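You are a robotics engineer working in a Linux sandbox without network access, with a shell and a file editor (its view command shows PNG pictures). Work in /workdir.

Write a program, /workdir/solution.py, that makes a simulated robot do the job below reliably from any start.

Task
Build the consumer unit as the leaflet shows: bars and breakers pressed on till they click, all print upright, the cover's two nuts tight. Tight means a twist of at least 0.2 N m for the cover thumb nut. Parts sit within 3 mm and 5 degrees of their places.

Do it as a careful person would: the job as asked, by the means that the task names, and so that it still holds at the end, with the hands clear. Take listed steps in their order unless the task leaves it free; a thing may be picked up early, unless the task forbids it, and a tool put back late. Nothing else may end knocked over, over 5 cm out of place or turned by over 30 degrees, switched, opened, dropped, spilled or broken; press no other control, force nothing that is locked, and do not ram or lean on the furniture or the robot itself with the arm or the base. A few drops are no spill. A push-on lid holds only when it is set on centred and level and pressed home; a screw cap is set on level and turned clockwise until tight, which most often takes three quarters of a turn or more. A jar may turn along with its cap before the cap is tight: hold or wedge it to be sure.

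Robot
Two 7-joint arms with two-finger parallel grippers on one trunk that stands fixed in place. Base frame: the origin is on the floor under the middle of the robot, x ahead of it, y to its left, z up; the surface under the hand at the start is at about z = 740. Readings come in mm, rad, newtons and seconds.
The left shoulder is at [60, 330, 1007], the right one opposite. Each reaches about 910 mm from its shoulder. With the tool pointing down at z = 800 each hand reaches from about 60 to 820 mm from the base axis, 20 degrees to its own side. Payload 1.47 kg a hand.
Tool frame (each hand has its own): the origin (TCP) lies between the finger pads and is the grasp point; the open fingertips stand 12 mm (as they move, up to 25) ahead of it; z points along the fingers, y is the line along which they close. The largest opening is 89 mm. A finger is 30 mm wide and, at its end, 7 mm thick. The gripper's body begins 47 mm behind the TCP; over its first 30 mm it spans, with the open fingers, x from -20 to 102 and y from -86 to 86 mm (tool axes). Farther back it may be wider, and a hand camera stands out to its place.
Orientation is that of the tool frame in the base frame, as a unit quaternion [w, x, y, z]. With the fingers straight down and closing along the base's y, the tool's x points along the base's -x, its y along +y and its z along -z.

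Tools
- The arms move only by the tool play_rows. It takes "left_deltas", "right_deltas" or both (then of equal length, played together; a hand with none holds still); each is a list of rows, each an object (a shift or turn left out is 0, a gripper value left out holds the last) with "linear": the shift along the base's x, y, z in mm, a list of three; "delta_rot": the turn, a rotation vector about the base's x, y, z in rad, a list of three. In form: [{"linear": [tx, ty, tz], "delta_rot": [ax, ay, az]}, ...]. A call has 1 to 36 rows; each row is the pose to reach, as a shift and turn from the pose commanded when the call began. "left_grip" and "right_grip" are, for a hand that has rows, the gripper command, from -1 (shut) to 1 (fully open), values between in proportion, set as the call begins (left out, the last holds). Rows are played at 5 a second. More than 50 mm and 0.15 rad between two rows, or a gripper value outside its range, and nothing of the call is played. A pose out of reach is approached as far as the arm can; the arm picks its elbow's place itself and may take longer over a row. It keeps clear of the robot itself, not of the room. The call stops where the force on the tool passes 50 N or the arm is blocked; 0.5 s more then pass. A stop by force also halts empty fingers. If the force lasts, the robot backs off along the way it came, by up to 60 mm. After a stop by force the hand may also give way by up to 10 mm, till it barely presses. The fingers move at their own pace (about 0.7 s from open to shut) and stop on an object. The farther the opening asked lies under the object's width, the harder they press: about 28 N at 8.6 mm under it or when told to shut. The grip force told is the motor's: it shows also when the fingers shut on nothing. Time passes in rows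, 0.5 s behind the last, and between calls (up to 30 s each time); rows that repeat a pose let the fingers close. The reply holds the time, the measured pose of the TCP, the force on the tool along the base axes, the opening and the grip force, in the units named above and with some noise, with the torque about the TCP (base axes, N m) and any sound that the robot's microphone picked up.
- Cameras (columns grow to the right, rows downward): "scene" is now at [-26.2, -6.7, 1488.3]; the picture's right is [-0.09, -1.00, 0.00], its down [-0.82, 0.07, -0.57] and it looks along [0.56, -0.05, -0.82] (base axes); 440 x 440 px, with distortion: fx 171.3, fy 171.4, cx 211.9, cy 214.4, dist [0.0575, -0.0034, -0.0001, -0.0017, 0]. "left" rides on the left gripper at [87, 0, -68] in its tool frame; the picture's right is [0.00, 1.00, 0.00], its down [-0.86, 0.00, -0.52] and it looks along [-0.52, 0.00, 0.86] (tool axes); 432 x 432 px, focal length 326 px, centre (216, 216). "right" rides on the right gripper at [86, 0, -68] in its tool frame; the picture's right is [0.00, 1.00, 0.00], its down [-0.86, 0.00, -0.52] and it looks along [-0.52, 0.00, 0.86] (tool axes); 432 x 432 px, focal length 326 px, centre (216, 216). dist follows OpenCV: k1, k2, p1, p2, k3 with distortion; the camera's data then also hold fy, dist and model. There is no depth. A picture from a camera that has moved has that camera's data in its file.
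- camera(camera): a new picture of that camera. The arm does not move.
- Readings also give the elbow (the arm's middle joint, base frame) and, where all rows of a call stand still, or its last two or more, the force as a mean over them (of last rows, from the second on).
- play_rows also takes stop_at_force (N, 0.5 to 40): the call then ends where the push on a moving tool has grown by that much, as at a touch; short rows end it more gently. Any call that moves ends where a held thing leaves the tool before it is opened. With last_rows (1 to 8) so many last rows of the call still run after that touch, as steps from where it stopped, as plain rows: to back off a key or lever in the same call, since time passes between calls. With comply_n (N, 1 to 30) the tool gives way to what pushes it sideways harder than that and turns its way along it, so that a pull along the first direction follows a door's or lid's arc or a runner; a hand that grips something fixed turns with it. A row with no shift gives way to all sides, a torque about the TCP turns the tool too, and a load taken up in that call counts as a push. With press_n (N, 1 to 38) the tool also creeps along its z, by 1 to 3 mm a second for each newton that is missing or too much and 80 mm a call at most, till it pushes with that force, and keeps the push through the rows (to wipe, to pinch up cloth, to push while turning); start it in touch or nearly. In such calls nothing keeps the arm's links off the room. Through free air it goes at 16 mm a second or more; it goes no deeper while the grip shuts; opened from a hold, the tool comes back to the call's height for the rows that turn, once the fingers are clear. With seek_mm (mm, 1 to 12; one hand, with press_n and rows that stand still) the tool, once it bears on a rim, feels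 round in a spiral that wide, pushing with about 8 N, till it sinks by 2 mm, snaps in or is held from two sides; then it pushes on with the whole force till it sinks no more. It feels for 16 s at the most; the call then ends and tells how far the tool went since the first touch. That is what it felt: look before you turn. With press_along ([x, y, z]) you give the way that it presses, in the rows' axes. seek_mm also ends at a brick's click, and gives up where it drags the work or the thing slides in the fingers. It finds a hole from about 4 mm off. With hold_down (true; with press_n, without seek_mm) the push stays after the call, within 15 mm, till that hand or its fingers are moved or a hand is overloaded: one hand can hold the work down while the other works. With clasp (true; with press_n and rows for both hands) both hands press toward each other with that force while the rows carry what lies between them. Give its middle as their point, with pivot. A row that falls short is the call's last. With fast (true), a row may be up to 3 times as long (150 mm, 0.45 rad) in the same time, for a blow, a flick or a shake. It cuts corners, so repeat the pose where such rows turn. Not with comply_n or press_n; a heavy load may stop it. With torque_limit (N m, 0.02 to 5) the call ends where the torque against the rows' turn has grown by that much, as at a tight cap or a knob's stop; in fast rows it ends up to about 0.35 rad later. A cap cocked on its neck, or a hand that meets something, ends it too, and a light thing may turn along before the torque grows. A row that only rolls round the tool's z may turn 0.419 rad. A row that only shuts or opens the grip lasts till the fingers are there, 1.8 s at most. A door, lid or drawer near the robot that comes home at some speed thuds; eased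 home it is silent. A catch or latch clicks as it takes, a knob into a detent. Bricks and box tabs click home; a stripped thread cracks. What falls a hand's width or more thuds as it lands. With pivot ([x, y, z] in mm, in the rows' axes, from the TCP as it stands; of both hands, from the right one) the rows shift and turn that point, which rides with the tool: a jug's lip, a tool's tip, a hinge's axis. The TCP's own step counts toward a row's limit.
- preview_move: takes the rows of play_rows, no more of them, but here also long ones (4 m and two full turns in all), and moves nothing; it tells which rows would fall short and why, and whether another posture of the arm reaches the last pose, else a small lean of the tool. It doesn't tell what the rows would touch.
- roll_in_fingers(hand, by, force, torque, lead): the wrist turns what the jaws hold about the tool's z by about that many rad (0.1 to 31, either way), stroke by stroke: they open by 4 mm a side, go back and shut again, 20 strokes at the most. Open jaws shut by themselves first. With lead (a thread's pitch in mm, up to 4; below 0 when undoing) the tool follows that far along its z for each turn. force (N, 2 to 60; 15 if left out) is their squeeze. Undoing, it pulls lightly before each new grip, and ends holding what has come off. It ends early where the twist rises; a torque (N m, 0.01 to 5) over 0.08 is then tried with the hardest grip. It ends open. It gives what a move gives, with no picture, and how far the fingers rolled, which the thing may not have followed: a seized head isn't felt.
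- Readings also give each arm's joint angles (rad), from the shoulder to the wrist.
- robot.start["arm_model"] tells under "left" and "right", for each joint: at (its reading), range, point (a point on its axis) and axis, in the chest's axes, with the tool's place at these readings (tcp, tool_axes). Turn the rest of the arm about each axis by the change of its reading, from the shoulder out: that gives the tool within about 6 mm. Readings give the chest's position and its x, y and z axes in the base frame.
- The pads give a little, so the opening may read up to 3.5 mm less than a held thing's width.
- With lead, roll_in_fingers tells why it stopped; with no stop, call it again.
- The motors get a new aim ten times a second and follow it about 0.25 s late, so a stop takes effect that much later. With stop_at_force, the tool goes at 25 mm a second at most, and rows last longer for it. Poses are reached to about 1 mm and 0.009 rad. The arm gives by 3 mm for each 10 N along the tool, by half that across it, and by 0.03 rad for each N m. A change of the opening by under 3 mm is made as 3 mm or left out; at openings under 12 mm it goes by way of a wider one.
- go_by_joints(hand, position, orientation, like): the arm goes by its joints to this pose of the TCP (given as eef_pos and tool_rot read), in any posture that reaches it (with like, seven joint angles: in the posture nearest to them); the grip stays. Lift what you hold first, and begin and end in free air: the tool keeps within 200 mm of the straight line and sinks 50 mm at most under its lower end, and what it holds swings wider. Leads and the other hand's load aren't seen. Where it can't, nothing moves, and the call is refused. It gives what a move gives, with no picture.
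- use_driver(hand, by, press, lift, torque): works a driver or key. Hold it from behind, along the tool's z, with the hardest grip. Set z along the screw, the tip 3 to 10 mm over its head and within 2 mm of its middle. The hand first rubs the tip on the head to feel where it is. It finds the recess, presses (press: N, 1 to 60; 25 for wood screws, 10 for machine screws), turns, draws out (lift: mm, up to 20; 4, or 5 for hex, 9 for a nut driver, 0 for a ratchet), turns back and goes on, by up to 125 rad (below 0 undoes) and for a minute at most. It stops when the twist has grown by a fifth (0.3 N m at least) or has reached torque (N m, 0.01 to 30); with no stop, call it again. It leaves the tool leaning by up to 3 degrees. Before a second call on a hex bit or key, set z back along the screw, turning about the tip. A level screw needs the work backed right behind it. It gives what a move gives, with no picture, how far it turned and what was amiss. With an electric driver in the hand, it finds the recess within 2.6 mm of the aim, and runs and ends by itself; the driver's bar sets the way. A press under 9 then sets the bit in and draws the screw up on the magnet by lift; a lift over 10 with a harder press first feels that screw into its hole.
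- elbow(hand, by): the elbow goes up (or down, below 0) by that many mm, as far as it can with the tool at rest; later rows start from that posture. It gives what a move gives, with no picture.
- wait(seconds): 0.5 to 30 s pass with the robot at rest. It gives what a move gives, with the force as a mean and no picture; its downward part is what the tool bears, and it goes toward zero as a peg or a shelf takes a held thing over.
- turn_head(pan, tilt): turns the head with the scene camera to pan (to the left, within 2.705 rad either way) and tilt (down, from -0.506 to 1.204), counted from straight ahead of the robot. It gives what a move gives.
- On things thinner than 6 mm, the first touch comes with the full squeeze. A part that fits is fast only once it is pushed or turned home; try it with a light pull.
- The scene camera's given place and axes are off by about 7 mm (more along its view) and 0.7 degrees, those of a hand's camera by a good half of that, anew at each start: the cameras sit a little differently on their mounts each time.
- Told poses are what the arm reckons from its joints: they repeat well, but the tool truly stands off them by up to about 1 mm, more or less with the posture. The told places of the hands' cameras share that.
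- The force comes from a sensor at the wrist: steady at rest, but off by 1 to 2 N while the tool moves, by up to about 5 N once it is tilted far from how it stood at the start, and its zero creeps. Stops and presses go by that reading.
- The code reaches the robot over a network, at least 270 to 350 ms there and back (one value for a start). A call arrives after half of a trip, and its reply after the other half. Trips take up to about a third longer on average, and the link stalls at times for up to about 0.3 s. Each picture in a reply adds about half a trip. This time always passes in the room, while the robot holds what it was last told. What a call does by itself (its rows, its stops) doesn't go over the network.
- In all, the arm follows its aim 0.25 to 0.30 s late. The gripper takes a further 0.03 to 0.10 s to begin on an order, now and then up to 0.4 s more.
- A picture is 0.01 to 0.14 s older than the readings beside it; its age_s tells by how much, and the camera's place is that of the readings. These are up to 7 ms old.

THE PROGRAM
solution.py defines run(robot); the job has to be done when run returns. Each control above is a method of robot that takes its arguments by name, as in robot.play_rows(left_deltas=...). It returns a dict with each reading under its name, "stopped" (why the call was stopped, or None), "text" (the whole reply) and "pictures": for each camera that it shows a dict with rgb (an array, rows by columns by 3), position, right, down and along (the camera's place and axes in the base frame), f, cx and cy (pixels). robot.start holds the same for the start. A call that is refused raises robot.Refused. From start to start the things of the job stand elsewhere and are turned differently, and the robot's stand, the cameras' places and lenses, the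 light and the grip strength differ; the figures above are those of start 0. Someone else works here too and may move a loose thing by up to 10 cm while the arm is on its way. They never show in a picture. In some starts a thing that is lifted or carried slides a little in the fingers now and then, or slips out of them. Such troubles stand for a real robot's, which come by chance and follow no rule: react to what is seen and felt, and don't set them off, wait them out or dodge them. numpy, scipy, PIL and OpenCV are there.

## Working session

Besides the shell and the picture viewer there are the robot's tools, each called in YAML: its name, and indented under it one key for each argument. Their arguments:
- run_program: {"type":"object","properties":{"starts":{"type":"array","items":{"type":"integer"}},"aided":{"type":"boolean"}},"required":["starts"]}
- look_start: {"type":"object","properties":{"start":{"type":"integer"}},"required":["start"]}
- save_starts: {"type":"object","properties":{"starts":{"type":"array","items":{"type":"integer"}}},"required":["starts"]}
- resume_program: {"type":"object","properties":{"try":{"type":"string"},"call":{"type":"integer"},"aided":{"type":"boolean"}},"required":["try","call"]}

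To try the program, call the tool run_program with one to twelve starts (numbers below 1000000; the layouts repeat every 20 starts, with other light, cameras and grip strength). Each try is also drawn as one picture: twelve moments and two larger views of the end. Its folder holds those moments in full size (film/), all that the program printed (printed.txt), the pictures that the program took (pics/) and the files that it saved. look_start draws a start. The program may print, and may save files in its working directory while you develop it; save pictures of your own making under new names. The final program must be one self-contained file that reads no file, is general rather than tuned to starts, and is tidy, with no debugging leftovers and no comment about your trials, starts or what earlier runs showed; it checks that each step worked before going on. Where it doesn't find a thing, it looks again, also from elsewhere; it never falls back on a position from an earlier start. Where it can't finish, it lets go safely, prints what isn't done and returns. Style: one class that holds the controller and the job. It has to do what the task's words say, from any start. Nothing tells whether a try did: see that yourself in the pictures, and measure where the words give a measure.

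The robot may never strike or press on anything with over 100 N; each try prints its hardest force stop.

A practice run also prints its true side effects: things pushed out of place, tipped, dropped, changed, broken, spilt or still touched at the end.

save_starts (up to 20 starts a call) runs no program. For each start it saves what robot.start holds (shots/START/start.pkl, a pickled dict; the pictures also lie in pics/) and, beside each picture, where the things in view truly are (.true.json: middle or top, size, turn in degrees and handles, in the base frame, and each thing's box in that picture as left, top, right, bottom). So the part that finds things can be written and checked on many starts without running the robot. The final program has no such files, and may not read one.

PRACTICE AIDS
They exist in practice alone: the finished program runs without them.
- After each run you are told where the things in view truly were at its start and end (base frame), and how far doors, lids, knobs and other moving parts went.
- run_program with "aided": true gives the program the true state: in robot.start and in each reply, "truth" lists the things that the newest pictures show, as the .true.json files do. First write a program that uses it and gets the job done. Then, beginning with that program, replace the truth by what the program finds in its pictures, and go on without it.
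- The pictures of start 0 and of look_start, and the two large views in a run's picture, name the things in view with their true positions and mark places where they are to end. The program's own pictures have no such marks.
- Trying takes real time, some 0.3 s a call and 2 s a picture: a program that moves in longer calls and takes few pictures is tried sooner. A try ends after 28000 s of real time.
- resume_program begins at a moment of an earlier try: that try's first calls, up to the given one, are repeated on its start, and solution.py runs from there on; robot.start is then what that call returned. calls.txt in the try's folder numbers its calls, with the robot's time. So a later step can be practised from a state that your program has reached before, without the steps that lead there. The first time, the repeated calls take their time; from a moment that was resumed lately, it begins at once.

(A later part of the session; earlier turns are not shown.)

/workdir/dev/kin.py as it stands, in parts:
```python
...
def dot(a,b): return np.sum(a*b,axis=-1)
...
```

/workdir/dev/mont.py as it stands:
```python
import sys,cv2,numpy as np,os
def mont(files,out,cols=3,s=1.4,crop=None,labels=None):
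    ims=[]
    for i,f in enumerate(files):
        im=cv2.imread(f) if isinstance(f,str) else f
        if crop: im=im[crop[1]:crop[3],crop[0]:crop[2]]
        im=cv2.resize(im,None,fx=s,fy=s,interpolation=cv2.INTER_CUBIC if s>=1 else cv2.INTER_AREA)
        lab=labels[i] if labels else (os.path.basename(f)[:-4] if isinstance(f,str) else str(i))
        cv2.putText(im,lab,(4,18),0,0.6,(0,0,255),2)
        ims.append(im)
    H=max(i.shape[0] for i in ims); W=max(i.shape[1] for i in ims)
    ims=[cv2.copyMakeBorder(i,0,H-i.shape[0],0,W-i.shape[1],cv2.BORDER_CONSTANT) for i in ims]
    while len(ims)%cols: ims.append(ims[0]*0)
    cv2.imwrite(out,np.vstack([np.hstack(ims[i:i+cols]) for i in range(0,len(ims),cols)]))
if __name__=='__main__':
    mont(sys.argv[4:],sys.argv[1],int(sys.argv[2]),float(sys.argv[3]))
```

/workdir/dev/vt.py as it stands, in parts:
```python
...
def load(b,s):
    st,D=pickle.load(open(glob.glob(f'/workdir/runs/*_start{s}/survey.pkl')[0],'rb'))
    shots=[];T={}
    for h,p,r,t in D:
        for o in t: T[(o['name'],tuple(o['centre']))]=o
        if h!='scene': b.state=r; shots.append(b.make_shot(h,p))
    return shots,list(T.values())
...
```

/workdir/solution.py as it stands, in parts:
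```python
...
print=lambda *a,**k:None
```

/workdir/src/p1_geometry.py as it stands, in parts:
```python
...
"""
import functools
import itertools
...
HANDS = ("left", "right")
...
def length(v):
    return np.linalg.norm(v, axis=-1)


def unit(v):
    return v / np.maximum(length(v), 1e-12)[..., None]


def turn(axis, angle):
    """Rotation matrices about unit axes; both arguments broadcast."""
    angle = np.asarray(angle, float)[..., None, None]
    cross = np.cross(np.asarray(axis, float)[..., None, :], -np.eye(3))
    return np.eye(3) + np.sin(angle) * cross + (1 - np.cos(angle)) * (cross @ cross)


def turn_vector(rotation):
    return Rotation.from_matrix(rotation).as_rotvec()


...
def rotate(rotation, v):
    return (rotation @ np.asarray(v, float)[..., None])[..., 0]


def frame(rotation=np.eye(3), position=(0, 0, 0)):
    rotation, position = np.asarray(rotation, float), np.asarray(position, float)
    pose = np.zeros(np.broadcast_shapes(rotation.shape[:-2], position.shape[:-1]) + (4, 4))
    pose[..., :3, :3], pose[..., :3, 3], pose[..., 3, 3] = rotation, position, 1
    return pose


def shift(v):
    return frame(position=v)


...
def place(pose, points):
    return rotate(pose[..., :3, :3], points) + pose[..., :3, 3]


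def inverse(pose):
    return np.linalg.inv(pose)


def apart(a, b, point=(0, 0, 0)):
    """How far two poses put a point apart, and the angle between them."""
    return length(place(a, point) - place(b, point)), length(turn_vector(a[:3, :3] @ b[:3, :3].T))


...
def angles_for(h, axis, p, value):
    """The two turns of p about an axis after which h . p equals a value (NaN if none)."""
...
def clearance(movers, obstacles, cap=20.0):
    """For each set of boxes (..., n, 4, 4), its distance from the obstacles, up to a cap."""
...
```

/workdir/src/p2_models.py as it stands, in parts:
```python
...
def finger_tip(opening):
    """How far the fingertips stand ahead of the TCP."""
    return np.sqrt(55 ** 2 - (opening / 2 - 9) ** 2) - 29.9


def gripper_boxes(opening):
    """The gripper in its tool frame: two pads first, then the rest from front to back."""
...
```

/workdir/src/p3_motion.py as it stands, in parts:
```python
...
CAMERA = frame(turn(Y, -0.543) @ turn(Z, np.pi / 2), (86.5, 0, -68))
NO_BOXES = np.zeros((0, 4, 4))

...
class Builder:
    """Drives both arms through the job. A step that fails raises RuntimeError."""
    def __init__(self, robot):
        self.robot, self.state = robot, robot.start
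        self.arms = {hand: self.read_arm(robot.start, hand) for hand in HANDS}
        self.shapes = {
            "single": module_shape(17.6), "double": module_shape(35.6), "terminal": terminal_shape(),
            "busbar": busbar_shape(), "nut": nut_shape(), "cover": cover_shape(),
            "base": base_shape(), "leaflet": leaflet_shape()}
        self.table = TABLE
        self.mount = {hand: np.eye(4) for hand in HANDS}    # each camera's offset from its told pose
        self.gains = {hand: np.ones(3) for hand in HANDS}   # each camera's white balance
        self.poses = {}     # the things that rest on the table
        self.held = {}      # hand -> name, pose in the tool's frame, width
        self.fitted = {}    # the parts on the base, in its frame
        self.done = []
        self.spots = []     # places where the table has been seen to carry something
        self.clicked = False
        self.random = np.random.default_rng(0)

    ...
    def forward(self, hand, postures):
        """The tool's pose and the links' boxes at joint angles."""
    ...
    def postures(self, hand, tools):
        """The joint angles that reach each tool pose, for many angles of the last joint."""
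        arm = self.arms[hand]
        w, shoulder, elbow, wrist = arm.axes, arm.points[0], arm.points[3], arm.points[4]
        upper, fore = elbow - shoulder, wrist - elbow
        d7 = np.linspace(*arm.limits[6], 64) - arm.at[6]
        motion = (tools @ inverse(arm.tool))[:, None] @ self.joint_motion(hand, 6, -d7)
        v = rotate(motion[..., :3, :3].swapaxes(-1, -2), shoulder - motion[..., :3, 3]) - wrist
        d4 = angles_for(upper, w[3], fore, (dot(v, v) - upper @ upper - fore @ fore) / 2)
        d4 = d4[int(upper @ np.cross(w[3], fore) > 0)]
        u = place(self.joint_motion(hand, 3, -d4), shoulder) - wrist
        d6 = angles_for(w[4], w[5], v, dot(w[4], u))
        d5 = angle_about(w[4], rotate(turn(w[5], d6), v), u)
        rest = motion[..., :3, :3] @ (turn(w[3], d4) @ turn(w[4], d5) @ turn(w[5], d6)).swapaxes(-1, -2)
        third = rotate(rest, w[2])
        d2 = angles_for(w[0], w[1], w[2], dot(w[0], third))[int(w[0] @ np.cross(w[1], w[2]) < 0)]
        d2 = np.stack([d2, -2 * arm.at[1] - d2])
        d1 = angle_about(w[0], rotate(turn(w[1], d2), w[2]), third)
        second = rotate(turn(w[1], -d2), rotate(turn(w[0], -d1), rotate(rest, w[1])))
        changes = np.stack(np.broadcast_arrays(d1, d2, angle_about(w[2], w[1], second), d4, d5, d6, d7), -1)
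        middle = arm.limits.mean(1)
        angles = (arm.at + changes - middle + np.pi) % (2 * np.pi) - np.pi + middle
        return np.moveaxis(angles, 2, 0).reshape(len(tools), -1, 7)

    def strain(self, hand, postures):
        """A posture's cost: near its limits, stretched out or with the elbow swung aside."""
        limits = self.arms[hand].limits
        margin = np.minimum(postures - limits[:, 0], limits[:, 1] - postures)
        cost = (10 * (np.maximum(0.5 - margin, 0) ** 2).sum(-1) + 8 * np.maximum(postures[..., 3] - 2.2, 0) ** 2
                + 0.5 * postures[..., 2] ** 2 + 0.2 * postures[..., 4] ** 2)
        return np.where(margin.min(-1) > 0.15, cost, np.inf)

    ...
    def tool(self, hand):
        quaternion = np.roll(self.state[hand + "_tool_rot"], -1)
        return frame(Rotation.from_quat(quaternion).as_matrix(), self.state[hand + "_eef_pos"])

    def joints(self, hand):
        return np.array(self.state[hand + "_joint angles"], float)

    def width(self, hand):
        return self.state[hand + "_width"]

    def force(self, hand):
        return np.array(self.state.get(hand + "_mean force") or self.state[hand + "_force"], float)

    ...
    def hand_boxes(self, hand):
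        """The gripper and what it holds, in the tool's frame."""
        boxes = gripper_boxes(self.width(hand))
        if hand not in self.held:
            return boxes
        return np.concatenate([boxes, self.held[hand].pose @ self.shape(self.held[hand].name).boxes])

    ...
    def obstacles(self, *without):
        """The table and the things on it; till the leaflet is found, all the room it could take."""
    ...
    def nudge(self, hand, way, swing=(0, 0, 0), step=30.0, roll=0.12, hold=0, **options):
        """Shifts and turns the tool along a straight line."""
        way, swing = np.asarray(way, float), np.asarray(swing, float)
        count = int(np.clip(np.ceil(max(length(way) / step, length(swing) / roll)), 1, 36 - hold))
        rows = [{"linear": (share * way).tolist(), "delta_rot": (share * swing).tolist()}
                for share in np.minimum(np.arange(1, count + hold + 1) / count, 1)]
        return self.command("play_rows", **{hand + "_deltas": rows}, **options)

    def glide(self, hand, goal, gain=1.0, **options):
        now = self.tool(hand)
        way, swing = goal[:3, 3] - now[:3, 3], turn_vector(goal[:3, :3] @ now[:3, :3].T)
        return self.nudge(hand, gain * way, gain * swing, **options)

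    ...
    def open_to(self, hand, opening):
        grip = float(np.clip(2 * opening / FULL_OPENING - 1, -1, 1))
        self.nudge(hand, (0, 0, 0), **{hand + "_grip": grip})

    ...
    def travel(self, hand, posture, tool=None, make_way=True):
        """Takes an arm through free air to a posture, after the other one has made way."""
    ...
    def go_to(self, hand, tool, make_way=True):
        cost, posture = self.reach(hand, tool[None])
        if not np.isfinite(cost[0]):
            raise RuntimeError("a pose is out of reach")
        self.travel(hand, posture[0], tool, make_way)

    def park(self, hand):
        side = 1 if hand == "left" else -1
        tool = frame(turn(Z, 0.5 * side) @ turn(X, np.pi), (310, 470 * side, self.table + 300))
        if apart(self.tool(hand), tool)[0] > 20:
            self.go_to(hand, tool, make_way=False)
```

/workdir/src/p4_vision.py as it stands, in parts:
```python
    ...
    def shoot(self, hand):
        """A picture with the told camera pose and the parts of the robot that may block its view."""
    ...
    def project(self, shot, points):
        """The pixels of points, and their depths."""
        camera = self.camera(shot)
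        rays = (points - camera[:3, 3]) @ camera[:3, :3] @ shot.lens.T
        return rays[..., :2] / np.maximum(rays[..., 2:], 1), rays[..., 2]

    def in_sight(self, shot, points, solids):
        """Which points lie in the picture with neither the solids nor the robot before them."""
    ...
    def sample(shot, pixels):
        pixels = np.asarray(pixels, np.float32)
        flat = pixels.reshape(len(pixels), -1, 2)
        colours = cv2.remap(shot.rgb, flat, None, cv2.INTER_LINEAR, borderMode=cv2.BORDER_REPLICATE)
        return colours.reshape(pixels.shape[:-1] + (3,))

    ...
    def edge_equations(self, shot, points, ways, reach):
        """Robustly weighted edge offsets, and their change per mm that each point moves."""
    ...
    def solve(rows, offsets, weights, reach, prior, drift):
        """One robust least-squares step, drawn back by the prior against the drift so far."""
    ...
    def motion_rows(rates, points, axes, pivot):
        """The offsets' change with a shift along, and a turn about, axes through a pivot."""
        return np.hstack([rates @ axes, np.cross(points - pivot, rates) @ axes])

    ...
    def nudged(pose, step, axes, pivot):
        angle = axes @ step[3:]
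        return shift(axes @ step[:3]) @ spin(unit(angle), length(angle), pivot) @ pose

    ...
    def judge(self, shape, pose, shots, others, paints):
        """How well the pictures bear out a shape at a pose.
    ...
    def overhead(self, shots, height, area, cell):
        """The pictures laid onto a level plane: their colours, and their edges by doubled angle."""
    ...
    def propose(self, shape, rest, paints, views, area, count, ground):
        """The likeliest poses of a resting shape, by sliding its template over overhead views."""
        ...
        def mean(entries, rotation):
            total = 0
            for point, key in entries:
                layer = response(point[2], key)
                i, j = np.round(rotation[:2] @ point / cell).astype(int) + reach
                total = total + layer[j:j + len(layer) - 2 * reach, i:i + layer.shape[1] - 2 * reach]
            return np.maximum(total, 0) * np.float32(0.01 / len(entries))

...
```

View /workdir/v/a.png

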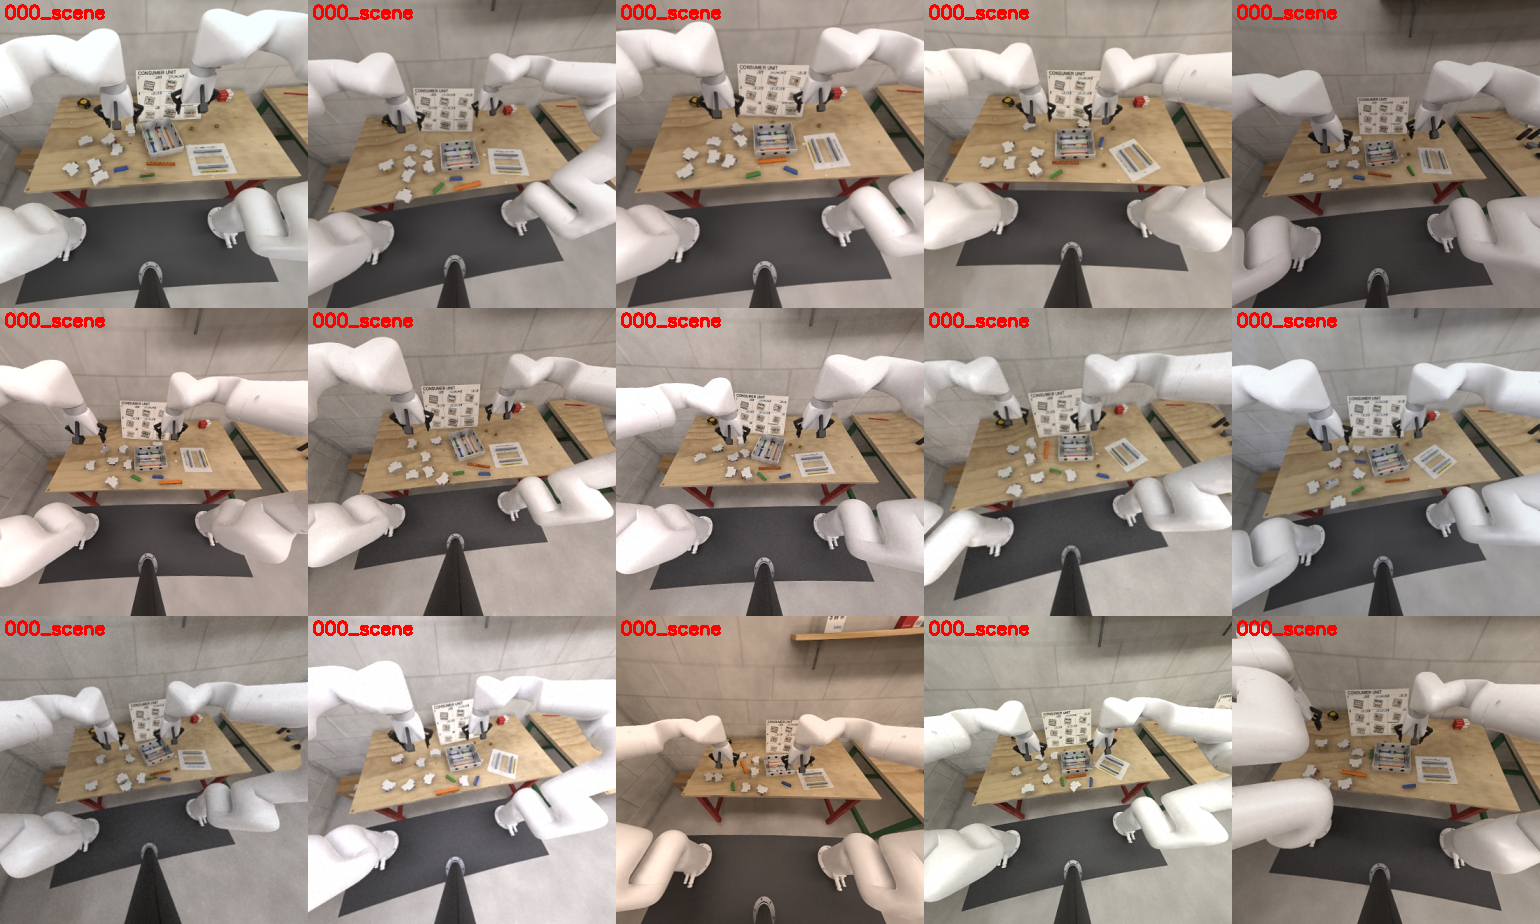

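```bash
cd /workdir; cat > src/p5_search.py <<'EOF'

    # ------------------------------------------------------------ finding things

    @staticmethod
    def view(eye, target, heading):
        """The tool pose at which the camera looks at a target with the picture's top toward a heading."""
        along = unit(target - eye)
        right = unit(np.cross(along, heading))
        return frame(np.stack(np.broadcast_arrays(right, np.cross(along, right), along), -1), eye) @ inverse(CAMERA)

    def survey(self, offset=(0, 0), lean=0.0):
        """Pictures of the whole table from above."""
        shots = []
        for hand, inner, outer in (("left", 100, 400), ("right", -200, -500)):
            for x, y in ((400, inner), (700, inner), (700, outer), (400, outer)):
                eye = np.array([x + offset[0], y + offset[1], self.table + 420])
                with contextlib.suppress(RuntimeError, self.robot.Refused):
                    self.go_to(hand, self.view(eye, eye + (lean, 0, -1), X))
                    shots.append(self.shoot(hand))
        return shots

    def look_at(self, hand, target, distance, count, leans=(0.25, 0.55)):
        """Pictures of a place from viewpoints that differ as much as the arm allows."""
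        compass = turn(Z, np.arange(8) * np.pi / 4)
        eyes = target + distance * (compass[:, None] @ turn(Y, leans) @ Z).reshape(-1, 1, 3)
        tools = self.view(eyes, target, compass @ X).reshape(-1, 4, 4)
        cost, postures = self.reach(hand, tools)
        cost[clearance(tools[:, None] @ self.hand_boxes(hand), self.obstacles(), 30) < 25] = np.inf
        shots = []
        while len(shots) < count and np.isfinite(cost).any():
            best = (cost + 0.05 * ((postures - self.joints(hand)) ** 2).sum(1)).argmin()
            with contextlib.suppress(RuntimeError, self.robot.Refused):
                self.travel(hand, postures[best], tools[best])
                shots.append(self.shoot(hand))
                cost += 2 * (tools[:, :3, :3] * tools[best, :3, :3]).sum((1, 2)) + 8 * tools[:, :3, 2] @ tools[best, :3, 2]
            cost[best] = np.inf
        return shots

    def calibrate(self, shots):
        """Finds the cameras' offsets, their colour casts and the table's height from views of the base."""
        shape, drift = self.shapes["base"], np.zeros(18)
        prior = np.array((30, 30, 1, 1e-5, 1e-5, 0.5) + 2 * (3, 3, 5, 0.01, 0.01, 0.01)) ** -2.0
        for reach in (10, 10, 8, 6, 5, 4, 3, 2, 2):
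            pose, solids, found = self.poses["base"], self.solids(), []
            points, ways = place(pose, shape.edges), rotate(pose[:3, :3], shape.edge_ways)
            for shot in shots:
                seen, camera = self.in_sight(shot, points, solids), self.camera(shot)
                if seen.sum() > 30:
                    rates, offsets, weights = self.edge_equations(shot, points[seen], ways[seen], reach)
                    rows = np.zeros((len(rates), 3, 6))
                    rows[:, 0] = self.motion_rows(rates, points[seen], np.eye(3), pose[:3, 3])
                    rows[:, 1 + HANDS.index(shot.hand)] = -self.motion_rows(
                        rates, points[seen], camera[:3, :3], camera[:3, 3])
                    found.append((rows.reshape(-1, 18), offsets, weights))
            step = self.solve(*map(np.concatenate, zip(*found)), reach, prior, drift)
            drift += step
            self.poses["base"] = self.nudged(pose, step[:6], np.eye(3), pose[:3, 3])
            for hand, own in zip(HANDS, step[6:].reshape(2, 6)):
                self.mount[hand] = self.mount[hand] @ self.nudged(np.eye(4), own, np.eye(3), np.zeros(3))
        pose = self.poses["base"]
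        self.table = pose[2, 3]
        white = place(pose, shape.faces[shape.materials == "white"])
        for hand in HANDS:
            colours = [self.sample(shot, self.project(shot, white[seen])[0]) for shot in shots
                       if shot.hand == hand and (seen := self.in_sight(shot, white, solids)).any()]
            if colours:
                colours = np.concatenate(colours) + 1
                self.gains[hand] = np.median(colours.mean(1, keepdims=True) / colours, 0)

    def sightings(self, key, names, shots, views, area):
        """(score, name, pose) for the places where things of one shape seem to rest."""
        shape, paints, found = self.shapes[key], {KINDS[name].paint for name in names}, []
        others = self.solids()
        for rest in shape.rests:
            for pose in self.propose(shape, rest, paints, views, area, 3 + 2 * len(names), 0.0):
                if clearance(pose @ shape.boxes, others) < -6:
                    continue
                pose = self.fit(shape, pose, shots, others, reaches=(8, 5, 3, 2) if shape.radius > 100 else (4, 3, 2))
                share, edges, match = self.judge(shape, pose, shots, others, paints)
                found += [(min(1, 2 * share) * edges * match[KINDS[name].paint], name, pose) for name in names]
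        return found

    def detect(self, names, shots, area):
        """Finds things in pictures, the large ones first, and notes their poses."""
        views = functools.cache(lambda height, cell: self.overhead(shots, height, np.array(area, float), cell))
        for name in names:
            self.poses.pop(name, None)
        for keys in (["base"], ["leaflet"], ["cover"], ["busbar", "terminal", "double", "single", "nut"]):
            found = []
            for key in keys:
                wanted = [name for name in names if KINDS[name].shape == key]
                if wanted:
                    found += self.sightings(key, wanted, shots, views, np.array(area, float))
            for score, name, pose in sorted(found, key=lambda sighting: -sighting[0]):
                if (score > 0.1 and name not in self.poses
                        and clearance(pose @ self.shape(name).boxes, self.solids()) > -4):
                    self.poses[name] = pose
                    self.spots.append(place(pose, self.shape(name).centre)[:2])

    def explore(self):
        """Finds the base and the leaflet, calibrates the cameras and finds the parts."""
        for hand in HANDS:
            self.open_to(hand, FULL_OPENING)
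        shots = self.survey()
        self.detect(["base", "leaflet"], shots, WORKSPACE)
        centre = place(self.poses["base"], 20 * Z)
        close = [shot for hand in HANDS[::-1] for shot in self.look_at(hand, centre, 270, 4)]
        self.calibrate(shots + close)
        self.detect([name for name in KINDS if name != "base"], shots, WORKSPACE)
EOF
sed -i 's/^import functools$/import contextlib\nimport functools/' src/p1_geometry.py
sed -i 's/^NO_BOXES = /WORKSPACE = ((150, -780), (1150, 700))\nNO_BOXES = /' src/p3_motion.py
cat > src/p7_job.py <<'EOF'

    def build(self):
        self.explore()


def run(robot):
    Builder(robot).build()
EOF
cat > dev/hooks.py <<'EOF'


# ================= development hooks (not part of the final program) =================
import os as _os, pickle as _pickle, time as _time, traceback as _tb, sys as _sys
_LOG = None
def log(*a):
    global _LOG
    if _LOG is None: _LOG = open('log.txt', 'w', buffering=1)
    _LOG.write(' '.join(np.array2string(x, precision=2, suppress_small=True, max_line_width=250) if isinstance(x, np.ndarray) else ('%.3f' % x if isinstance(x, float) else str(x)) for x in a) + '\n')
def pose6(p): return np.r_[p[:3, 3], np.degrees(turn_vector(p[:3, :3]))]
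class _Proxy:
    def __init__(s, robot):
        s._r = robot; s.start = robot.start; s.Refused = robot.Refused; s.n = 0; s.truth = None; s.t = 0
    def __getattr__(s, name):
        f = getattr(s._r, name)
        def g(**kw):
            s.n += 1
            try: r = f(**kw)
            except s.Refused as e:
                log('  #%d' % s.n, name, 'REFUSED', str(e)[:200]); raise
            if 'truth' in r: s.truth = r['truth']
            if name != 'camera':
                h = kw.get('hand') or ('left' if 'left_deltas' in kw else 'right')
                d = ''
                if name == 'play_rows':
                    rows = kw[h + '_deltas']; d = '%dx %s %s' % (len(rows), np.round(rows[-1]['linear'], 1), np.round(rows[-1]['delta_rot'], 3))
                    d += ' ' + ' '.join('%s=%s' % (k, np.round(v, 2)) for k, v in kw.items() if not k.endswith('_deltas'))
                ex = [l for l in r['text'].split('\n') if l and not l.startswith(('left_', 'right_', 'chest', 'head', 'time_s', 'left joints', 'right joints', 'truth'))]
                s.t = r['time_s']
                log('  #%d t%.0f' % (s.n, r['time_s']), h[0], name[:4], d, '->', r[h + '_eef_pos'], 'F', r.get(h + '_mean force') or r[h + '_force'], 'T', r[h + '_wrist_torque'], 'w', r[h + '_width'], r[h + '_joint angles'] if name != 'play_rows' else '', ' | '.join(ex)[:300])
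            return r
        return g
def _wrap(name, after=None, before=None):
    f = getattr(Builder, name, None)
    if f is None: return
    def g(self, *a, **k):
        if before: before(self, *a, **k)
        t = _time.process_time()
        try: r = f(self, *a, **k)
        except Exception as e:
            log('!!', name, type(e).__name__, str(e)[:200]); raise
        if after: after(self, r, _time.process_time() - t, *a, **k)
        return r
    setattr(Builder, name, g)
def snapshot(self):
    return {k: v for k, v in self.__dict__.items() if k not in ('robot', 'shapes')}
def _shot(self, shot, t, hand):
    _os.makedirs('rec', exist_ok=True)
    shot.n = self.robot.n
    d = dict(vars(shot)); d['rgb'] = d['rgb'].astype(np.uint8)
    st = snapshot(self); st['state'] = {k: v for k, v in st['state'].items() if k != 'pictures'}
    _pickle.dump((d, st, self.robot.truth), open('rec/%04d.pkl' % shot.n, 'wb'))
    log('  #%d shot' % shot.n, hand)
_wrap('shoot', _shot)
_wrap('calibrate', lambda s, r, t, *a: log('calibrated cpu', t, 'table', s.table, 'base', pose6(s.poses['base']), 'L', pose6(s.mount['left']), s.gains['left'], 'R', pose6(s.mount['right']), s.gains['right']))
_wrap('detect', lambda s, r, t, names, shots, *a, **k: log('detect cpu', t, [x.n for x in shots], 'missing', [n for n in names if n not in s.poses], {n: np.round(pose6(s.poses[n])[:3]).tolist() for n in names if n in s.poses}))
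exec(open('/workdir/dev/hooks2.py').read())
def run(robot):
    p = _Proxy(robot); t = _time.time()
    try:
        dev_run(p)
    except Exception:
        log(_tb.format_exc()); print(_tb.format_exc()[-600:])
    log('END sim %.0f real %.0f cpu %.0f calls %d' % (p.t, _time.time() - t, _time.process_time(), p.n))
EOF
cat > dev/hooks2.py <<'EOF'
def dev_run(p):
    Builder(p).build()
EOF
cat > mk.sh <<'EOF'
#!/bin/sh
# mk.sh [final]: assemble solution.py from src/ (with the dev hooks unless "final")
cd /workdir
cat src/p*.py > solution.py
[ "$1" = final ] || cat dev/hooks.py >> solution.py
python -m py_compile solution.py && wc -l solution.py
EOF
chmod +x mk.sh; ./mk.sh
cat > dev/off.py <<'EOF'
"""offline access to the program's code and to recorded runs"""
import os; os.environ['OMP_NUM_THREADS']=os.environ['OPENBLAS_NUM_THREADS']='1'
import sys,pickle,glob,time
sys.path.insert(0,'/workdir/dev')
from mont import mont
exec(compile(''.join(open(f).read() for f in sorted(glob.glob('/workdir/src/p*.py'))),'/workdir/solution.py','exec'))
np.set_printoptions(precision=2,suppress=True,linewidth=200)
def pose6(p): return np.r_[p[:3, 3], np.degrees(turn_vector(p[:3, :3]))]
_B=None
def builder(s=0):
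    global _B
    r=SimpleNamespace(start=pickle.load(open(f'/workdir/shots/{s}/start.pkl','rb')),Refused=KeyError)
    b=Builder(r)
    if _B: b.shapes=_B.shapes
    _B=b
    return b
def rec(run,n):
    d,st,truth=pickle.load(open(f'{run}/rec/{n:04d}.pkl','rb')); d['rgb']=d['rgb'].astype('f4'); return SimpleNamespace(**d),st,truth
def recs(run): return [int(os.path.basename(f)[:-4]) for f in sorted(glob.glob(run+'/rec/*.pkl'))]
def rundir(s): return sorted(glob.glob(f'/workdir/runs/*_start{s}'))[-1]
def overlay(b,shot,items,s=2):
    im=cv2.resize(shot.rgb.astype(np.uint8)[:,:,::-1].copy(),None,fx=s,fy=s,interpolation=cv2.INTER_CUBIC)
    if not items: return im
    sol=np.concatenate([p@sh.boxes for sh,p in items])
    for sh,p in items:
        P=place(p,sh.edges); P=P[b.in_sight(shot,P,sol)]
        for u in b.project(shot,P)[0]: cv2.circle(im,tuple(int(v) for v in ((u+.5)*s-.5)*16),12,(255,0,255),-1,cv2.LINE_AA,4)
    return im
def items(b):
    it=[(b.shape(n),p) for n,p in b.poses.items()]+[(b.shape(n),b.poses['base']@p) for n,p in b.fitted.items()]
    return it+[(b.shape(v.name),b.tool(h)@v.pose) for h,v in b.held.items()]
EOF
cat > dev/t3.py <<'EOF'
from off import *
for s in (0,5,13):
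  b=builder(s)
  for h in HANDS:
    q=b.joints(h); T,L=b.forward(h,q); print(apart(T,b.tool(h)))
    rng=np.random.default_rng(1); Q=q+rng.normal(size=(40,7))*.5; T=b.forward(h,Q)[0]
    t=time.time(); P=b.postures(h,T); t=time.time()-t
    ok=~np.isnan(P).any(-1); T2=b.forward(h,np.nan_to_num(P))[0]
    print(t,ok.mean(),abs(T2-T[:,None])[ok].max(),np.nanmin(length(P-Q[:,None]),1).round(1))
    side = 1 if h == "left" else -1
    print(b.reach(h,frame(turn(Z, 0.5 * side) @ turn(X, np.pi), (310, 470 * side, b.table + 300))[None]))
EOF
cd dev; python t3.py
```

```text
1099 solution.py
(np.float64(0.6234508174494772), np.float64(0.0017202708058891892))
0.01408529281616211 0.64296875 0.10816411812968241 [0.2 0.  1.1 0.6 0.1 0.1 0.  0.4 0.1 0.1 0.  0.1 1.  0.  0.1 0.1 0.7 0.1 0.9 0.  0.1 0.1 0.3 0.  1.  0.1 0.7 3.5 0.3 0.1 0.1 0.1 0.1 0.  0.  0.1 0.  0.4 5.8 0. ]
(array([0.6]), array([[-0.59, -0.67,  0.05,  2.41,  0.03,  1.4 , -0.05]]))
(np.float64(0.7448635415559145), np.float64(0.0031291354523683102))
0.010884284973144531 0.672265625 0.10354109877926021 [0.2 0.1 0.3 1.  0.1 0.  0.1 0.  0.1 0.  0.  0.1 0.  1.2 0.1 0.  0.3 0.1 0.1 0.1 0.2 0.  0.2 0.1 0.5 0.1 0.8 3.4 0.  0.  0.1 0.  0.1 0.1 0.  0.  0.1 0.3 4.8 0. ]
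(array([0.67]), array([[-0.39, -0.67, -0.09,  2.41, -0.05,  1.4 ,  0.05]]))
(np.float64(0.458283592455376), np.float64(0.001993413051493446))
0.010761499404907227 0.7015625 0.07216226306562135 [0.4 0.1 0.3 0.9 0.  0.  0.1 0.  0.1 0.  0.  0.1 0.1 0.3 0.1 0.1 0.8 0.1 0.3 0.1 0.2 0.  0.2 0.1 0.5 0.1 0.6 3.5 0.  0.  0.1 0.  0.1 0.1 0.  0.1 0.  0.2 4.6 0. ]
(array([0.62]), array([[-0.39, -0.67, -0.09,  2.41, -0.05,  1.4 ,  0.05]]))
(np.float64(0.8632751338374164), np.float64(0.002445018035593311))
0.010842561721801758 0.70703125 0.05511537911115738 [0.1 0.1 0.2 1.8 0.  0.  0.1 0.  0.1 0.  0.1 0.1 0.  0.9 0.1 0.  0.1 0.1 0.1 0.1 0.6 0.  0.3 0.1 0.5 0.  1.  3.6 0.  0.  0.  0.1 0.1 0.1 0.  0.  0.1 0.3 4.4 0.1]
(array([0.66]), array([[-0.39, -0.67, -0.09,  2.41, -0.05,  1.4 ,  0.05]]))
(np.float64(1.0493344324581886), np.float64(0.0026889429921261435))
0.011709213256835938 0.613671875 0.11812202997430177 [0.3 0.1 0.3 0.7 0.1 0.  0.1 0.  0.1 0.  0.1 0.1 0.  0.8 0.1 0.  0.2 0.  0.1 0.1 0.1 0.1 0.2 0.1 0.8 0.  5.8 3.3 0.  0.  0.  0.1 0.1 0.1 0.  0.  0.1 5.9 5.9 0.5]
(array([0.73]), array([[-0.39, -0.67, -0.09,  2.41, -0.05,  1.4 ,  0.05]]))
(np.float64(0.6414665422557716), np.float64(0.001916408080439698))
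0.012150049209594727 0.637890625 0.12312018912692224 [1.  0.2 0.5 0.2 0.2 0.1 0.1 0.1 0.  0.1 0.1 0.  0.2 0.8 0.1 0.  0.8 0.  0.1 0.1 0.  0.1 0.2 0.1 0.6 0.  0.9 3.5 0.1 0.1 0.  0.1 0.  0.  0.1 0.  0.1 0.4 6.  0.1]
(array([0.68]), array([[-0.39, -0.67, -0.09,  2.41, -0.05,  1.4 ,  0.05]]))
```

```bash
cd /workdir; python - <<'EOF'
p='/workdir/src/p3_motion.py'; s=open(p).read()
s=s.replace('''        d2 = angles_for(w[0], w[1], w[2], dot(w[0], third))[int(w[0] @ np.cross(w[1], w[2]) < 0)]
        d2 = np.stack([d2, -2 * arm.at[1] - d2])
''','''        d2 = angles_for(w[0], w[1], w[2], dot(w[0], third))
''')
s=s.replace("8 * np.maximum(postures[..., 3] - 2.2, 0) ** 2","8 * np.maximum(0.95 - postures[..., 3], 0) ** 2")
s=s.replace("(310, 470 * side, self.table + 300)","(360, 470 * side, self.table + 300)")
open(p,'w').write(s)
EOF
cd dev; python t3.py | head -6; cd ..; ./mk.sh
```

```text
(np.float64(0.6234508174494772), np.float64(0.0017202708058891892))
0.014875173568725586 0.64296875 0.09454961122878558 [0.2 0.  1.1 0.6 0.1 0.1 0.  0.4 0.1 0.1 0.  0.1 1.  0.  0.1 0.1 0.7 0.1 0.9 0.  0.1 0.1 0.3 0.  1.  0.1 0.7 3.5 0.3 0.1 0.1 0.1 0.1 0.  0.  0.1 0.  0.4 5.8 0. ]
(array([0.24]), array([[-0.59, -0.67,  0.05,  2.41,  0.03,  1.4 , -0.05]]))
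(np.float64(0.7448635415559145), np.float64(0.0031291354523683102))
0.011675596237182617 0.672265625 0.0985760755299907 [0.2 0.1 0.3 1.  0.1 0.  0.1 0.  0.1 0.  0.  0.1 0.  1.2 0.1 0.  0.3 0.1 0.1 0.1 0.2 0.  0.2 0.1 0.5 0.1 0.8 3.4 0.  0.  0.1 0.  0.1 0.1 0.  0.  0.1 0.3 4.8 0. ]
(array([0.31]), array([[-0.39, -0.67, -0.09,  2.41, -0.05,  1.4 ,  0.05]]))
1098 solution.py
```

run_program:
  starts: [40,53]
  aided: true

```text
start 40: the program ran to its end; ended at 79 s after 39 calls; force stops 0; side effects: none; picture: runs/012_start40/film.png
truly, at the start (base frame, mm): consumer unit base middle [515.0, -100.0, 776.0], turned -90.0 degrees; consumer unit cover middle [402.0, -367.0, 750.0], turned 16.0 degrees; neutral terminal bar middle [290.0, -139.0, 747.0], turned 89.0 degrees; earth terminal bar middle [351.0, -159.0, 747.0], turned -29.0 degrees; insulated busbar middle [459.0, 127.0, 746.0], turned -97.0 degrees; main switch module middle [308.0, 359.0, 758.0], turned 178.0 degrees; earth leakage module middle [385.0, 202.0, 758.0], turned -179.0 degrees; hob breaker module middle [563.0, 136.0, 749.0], turned -36.0 degrees; oven breaker module middle [478.0, 360.0, 749.0], turned -93.0 degrees; socket breaker module middle [338.0, 81.0, 749.0], turned -148.0 degrees; fridge breaker module middle [299.0, 181.0, 749.0], turned -18.0 degrees; light breaker module middle [689.0, 16.0, 749.0], turned 88.0 degrees; cover thumb nut middle [709.0, -295.0, 748.0], turned -144.0 degrees; cover thumb nut middle [620.0, -461.0, 748.0], turned -85.0 degrees; leaflet middle [834.0, -42.0, 873.0], turned -84.0 degrees
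truly, at the end (base frame, mm): consumer unit base middle [515.0, -100.0, 776.0], turned -90.0 degrees; consumer unit cover middle [402.0, -367.0, 750.0], turned 16.0 degrees; neutral terminal bar middle [290.0, -139.0, 747.0], turned 89.0 degrees; earth terminal bar middle [351.0, -159.0, 747.0], turned -29.0 degrees; insulated busbar middle [459.0, 127.0, 746.0], turned -97.0 degrees; main switch module middle [308.0, 359.0, 758.0], turned 178.0 degrees; earth leakage module middle [385.0, 202.0, 758.0], turned -179.0 degrees; hob breaker module middle [563.0, 136.0, 749.0], turned -36.0 degrees; oven breaker module middle [478.0, 360.0, 749.0], turned -93.0 degrees; fridge breaker module middle [299.0, 181.0, 749.0], turned -18.0 degrees; light breaker module middle [689.0, 16.0, 749.0], turned 88.0 degrees; leaflet middle [834.0, -42.0, 873.0], turned -84.0 degrees

start 53: the program ran to its end; ended at 85 s after 41 calls; force stops 0; side effects: none; picture: runs/012_start53/film.png
truly, at the start (base frame, mm): consumer unit base middle [695.0, -109.0, 776.0], turned 98.0 degrees; consumer unit cover middle [571.0, -390.0, 750.0], turned -83.0 degrees; neutral terminal bar middle [510.0, -163.0, 747.0], turned 62.0 degrees; earth terminal bar middle [482.0, 250.0, 747.0], turned -164.0 degrees; insulated busbar middle [683.0, 194.0, 746.0], turned -156.0 degrees; main switch module middle [752.0, 94.0, 758.0], turned 87.0 degrees; earth leakage module middle [613.0, 85.0, 758.0], turned -80.0 degrees; hob breaker module middle [449.0, 28.0, 749.0], turned 158.0 degrees; oven breaker module middle [832.0, 215.0, 749.0], turned -102.0 degrees; socket breaker module middle [570.0, 447.0, 749.0], turned -60.0 degrees; fridge breaker module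 middle [470.0, 141.0, 749.0], turned -87.0 degrees; light breaker module middle [565.0, 373.0, 749.0], turned -60.0 degrees; cover thumb nut middle [718.0, -405.0, 748.0], turned 179.0 degrees; cover thumb nut middle [841.0, -293.0, 748.0], turned -69.0 degrees
truly, at the end (base frame, mm): consumer unit base middle [695.0, -109.0, 776.0], turned 98.0 degrees; consumer unit cover middle [571.0, -390.0, 750.0], turned -83.0 degrees; neutral terminal bar middle [510.0, -163.0, 747.0], turned 62.0 degrees; main switch module middle [752.0, 94.0, 758.0], turned 87.0 degrees; earth leakage module middle [613.0, 85.0, 758.0], turned -80.0 degrees; hob breaker module middle [449.0, 28.0, 749.0], turned 158.0 degrees; oven breaker module middle [832.0, 215.0, 749.0], turned -102.0 degrees; socket breaker module middle [570.0, 447.0, 749.0], turned -60.0 degrees; fridge breaker module middle [470.0, 141.0, 749.0], turned -87.0 degrees; light breaker module middle [565.0, 373.0, 749.0], turned -60.0 degrees; cover thumb nut middle [841.0, -293.0, 748.0], turned -69.0 degrees; leaflet middle [977.0, -210.0, 873.0], turned -90.0 degrees
```

```bash
cd /workdir; cut -c1-260 runs/012_start40/log.txt | grep -v shot; grep -v '^  #' runs/012_start53/log.txt
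```

```text
  #1 t1 l play 1x [0. 0. 0.] [0. 0. 0.] left_grip=1.0 -> [476.8, 127.7, 1038.0] F [0.01, -0.02, 0.01] T [0.01, -0.01, 0.0] w 88.800  
  #2 t2 r play 1x [0. 0. 0.] [0. 0. 0.] right_grip=1.0 -> [443.8, -237.7, 987.4] F [0.0, -0.03, -0.03] T [-0.01, 0.02, 0.0] w 88.800  
  #3 t7 l go_b  -> [361.4, 99.7, 1057.3] F [0.2, 0.9, 0.1] T [-0.1, 0.04, -0.07] w 88.800 [0.55, -0.668, 0.243, 2.519, -0.284, 0.897, 0.909] 
  #5 t10 l go_b  -> [660.4, 99.5, 1057.9] F [0.2, 1.0, 0.5] T [-0.12, 0.06, -0.07] w 88.800 [0.342, 0.208, 0.086, 1.717, -0.344, 0.744, 0.618] 
  #7 t13 l go_b  -> [660.4, 399.4, 1057.6] F [0.1, 0.7, 0.4] T [-0.09, 0.04, -0.05] w 88.800 [0.276, 0.058, -0.415, 1.929, 0.161, 0.628, -0.237] 
  #9 t17 l go_b  -> [361.3, 400.5, 1057.8] F [0.0, 0.9, 0.6] T [-0.11, 0.05, -0.07] w 88.800 [-0.241, -1.056, -0.068, 2.749, 0.112, 0.927, -0.333] 
  #11 t22 r go_b  -> [361.0, -200.2, 1057.1] F [1.3, -0.4, 0.3] T [0.07, 0.19, 0.02] w 88.800 [0.445, -0.935, 0.094, 2.688, -0.232, 0.92, 0.621] 
  #13 t24 r go_b  -> [661.3, -199.6, 1056.2] F [0.8, -0.3, -0.1] T [0.04, 0.1, 0.01] w 88.800 [0.466, 0.098, -0.23, 1.88, -0.175, 0.646, 0.358] 
  #15 t27 r go_b  -> [660.8, -500.1, 1057.2] F [1.0, -0.5, 0.2] T [0.08, 0.16, 0.02] w 88.800 [-0.527, 0.136, 0.223, 1.822, 0.211, 0.681, -0.442] 
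  #17 t30 r go_b  -> [360.6, -500.1, 1057.5] F [0.9, -0.2, 0.1] T [0.04, 0.13, 0.0] w 88.800 [-0.487, -0.84, -0.164, 2.632, 0.237, 0.902, -0.735] 
detect cpu 1.118 [4, 6, 8, 10, 12, 14, 16, 18] missing [] {'base': [515.0, -99.0, 740.0], 'leaflet': [836.0, -37.0, 740.0]}
  #19 t34 r go_b  -> [447.9, -72.7, 915.3] F [0.6, 0.0, 0.2] T [0.0, 0.1, -0.01] w 88.800 [0.482, -0.169, 0.113, 2.553, -0.215, 0.33, -0.822] 
  #21 t39 r go_b  -> [515.3, -19.5, 912.5] F [0.4, -0.3, -1.1] T [-0.09, 0.03, 0.0] w 88.800 [0.927, 0.848, -0.169, 1.061, -0.422, 1.819, 2.367] 
  #23 t41 r go_b  -> [583.9, -54.6, 1015.7] F [0.6, -0.3, -1.0] T [-0.05, 0.05, -0.02] w 88.800 [0.846, 0.698, -0.22, 1.019, -0.463, 1.73, 2.276] 
  #24 t47 r go_b  -> [600.5, -184.2, 882.4] F [-1.9, 1.3, 0.2] T [-0.15, -0.15, -0.06] w 88.800 [-0.255, 1.211, 0.562, 0.752, 0.323, 1.965, -2.171] 
  #26 t51 r go_b  -> [479.7, -20.3, 851.5] F [0.0, -0.2, -0.3] T [-0.03, -0.01, 0.03] w 88.800 [0.688, 0.738, 0.099, 1.325, -0.309, 1.623, 0.098] 
  #27 t54 r go_b  -> [370.7, 105.0, 989.1] F [1.5, -0.9, -0.2] T [0.06, 0.12, 0.02] w 88.800 [1.55, 0.265, -0.265, 1.887, -0.96, 1.306, 2.375] 
  #28 t56 r go_b  -> [430.4, -13.7, 881.1] F [1.3, -0.8, -0.9] T [-0.04, 0.02, -0.01] w 88.800 [1.41, 0.473, -0.326, 1.962, -0.904, 1.333, 2.389] 
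  #30 t60 r go_b  -> [359.3, -470.1, 1040.5] F [-0.1, -0.1, 0.3] T [0.01, -0.01, 0.01] w 88.800 [-0.23, -0.52, -0.164, 2.309, -0.082, 1.344, 0.147] 
  #31 t63 l go_b  -> [531.2, -69.6, 928.4] F [0.3, -0.4, 0.4] T [0.07, 0.05, -0.01] w 88.800 [0.583, 0.316, 0.077, 1.871, 0.326, 0.639, -0.335] 
  #33 t68 l go_b  -> [449.8, -127.9, 915.8] F [0.0, 1.1, -0.1] T [-0.15, 0.02, -0.02] w 88.800 [0.695, 0.791, 0.538, 1.133, -0.682, 1.639, -2.67] 
  #35 t71 l go_b  -> [544.8, 10.7, 889.1] F [0.1, -1.9, 0.4] T [0.2, -0.01, -0.13] w 88.800 [-0.225, 0.724, 0.634, 1.628, 0.607, 1.18, -2.559] 
  #37 t75 l go_b  -> [585.2, 18.8, 961.2] F [0.0, -0.2, 0.0] T [0.02, 0.01, 0.0] w 88.800 [0.496, 0.675, 0.072, 1.079, -0.052, 1.55, -0.253] 
  #38 t79 l go_b  -> [429.7, -184.1, 882.6] F [0.1, 2.4, -0.3] T [-0.14, -0.01, -0.21] w 88.800 [1.391, 1.159, -0.281, 0.796, -0.707, 1.728, 2.07] 
calibrated cpu 0.452 table 738.590 base [515.45 -98.94 738.59   0.     0.   -90.01] L [-0.5   1.19 -7.32 -0.4  -0.02  0.29] [0.96 1.   1.04] R [-4.03  0.41 -0.44  0.19  0.53  0.02] [0.96 1.   1.04]
detect cpu 6.510 [4, 6, 8, 10, 12, 14, 16, 18] missing [] {'leaflet': [835.0, -41.0, 739.0], 'busbar': [473.0, 126.0, 745.0], 'earth bar': [357.0, -146.0, 746.0], 'neutral bar': [277.0, -138.0, 746.0], 'main switch': [343.0, 358.0, 756.0], 'earth leakage modul
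END sim 79 real 86 cpu 9 calls 39
detect cpu 1.231 [4, 7, 9, 11, 13, 15, 17, 19] missing [] {'base': [697.0, -112.0, 740.0], 'leaflet': [985.0, -213.0, 740.0]}
calibrated cpu 0.463 table 738.991 base [ 695.08 -108.81  738.99    0.     -0.     98.19] L [-0.59 -1.   -0.69  0.08 -0.55 -0.01] [0.97 0.99 1.04] R [-1.5   1.5  10.67  0.05 -0.33 -0.45] [0.91 1.   1.12]
detect cpu 5.850 [4, 7, 9, 11, 13, 15, 17, 19] missing [] {'leaflet': [979.0, -208.0, 739.0], 'busbar': [688.0, 183.0, 745.0], 'earth bar': [486.0, 238.0, 746.0], 'neutral bar': [499.0, -156.0, 746.0], 'main switch': [750.0, 60.0, 757.0], 'earth leakage module': [608.0, 120.0, 757.0], 'hob breaker': [481.0, 15.0, 748.0], 'oven breaker': [840.0, 250.0, 748.0], 'socket breaker': [553.0, 479.0, 748.0], 'fridge breaker': [468.0, 177.0, 748.0], 'light breaker': [548.0, 405.0, 748.0], 'cover': [571.0, -389.0, 739.0], 'first nut': [718.0, -405.0, 739.0], 'second nut': [841.0, -292.0, 739.0]}
END sim 85 real 89 cpu 9 calls 41
```

```bash
cd /workdir; cat > dev/hooks2.py <<'EOF'
def dev_run(p):
    b = Builder(p); b.build()
    _pickle.dump(snapshot(b), open('state.pkl', 'wb'))
    for h, s in (('left', 1), ('right', -1)):
        c = np.array([(x, s * y, b.table + 25) for x in range(380, 640, 20) for y in range(100, 500, 20)])
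        T = frame(turn(X, np.pi), c)
        room = clearance(T[:, None] @ gripper_boxes(30), b.solids(), 30)
        t = T[(room - 0.01 * abs(c[:, 1])).argmax()]
        b.open_to(h, 30); b.go_to(h, shift(110 * Z) @ t); b.glide(h, shift(4 * Z) @ t, hold=2)
        f0 = b.force(h)[2]; out = []
        for k in range(9):
            b.nudge(h, -1.0 * Z, hold=3); out.append((round(float(b.tool(h)[2, 3] - finger_tip(b.width(h))), 2), round(float(b.force(h)[2] - f0), 1)))
            if out[-1][1] > 6: break
        log('TOUCH', h, 'table', b.table, out[-5:])
        b.nudge(h, 130 * Z)
EOF
./mk.sh
```

```text
1098 solution.py
```

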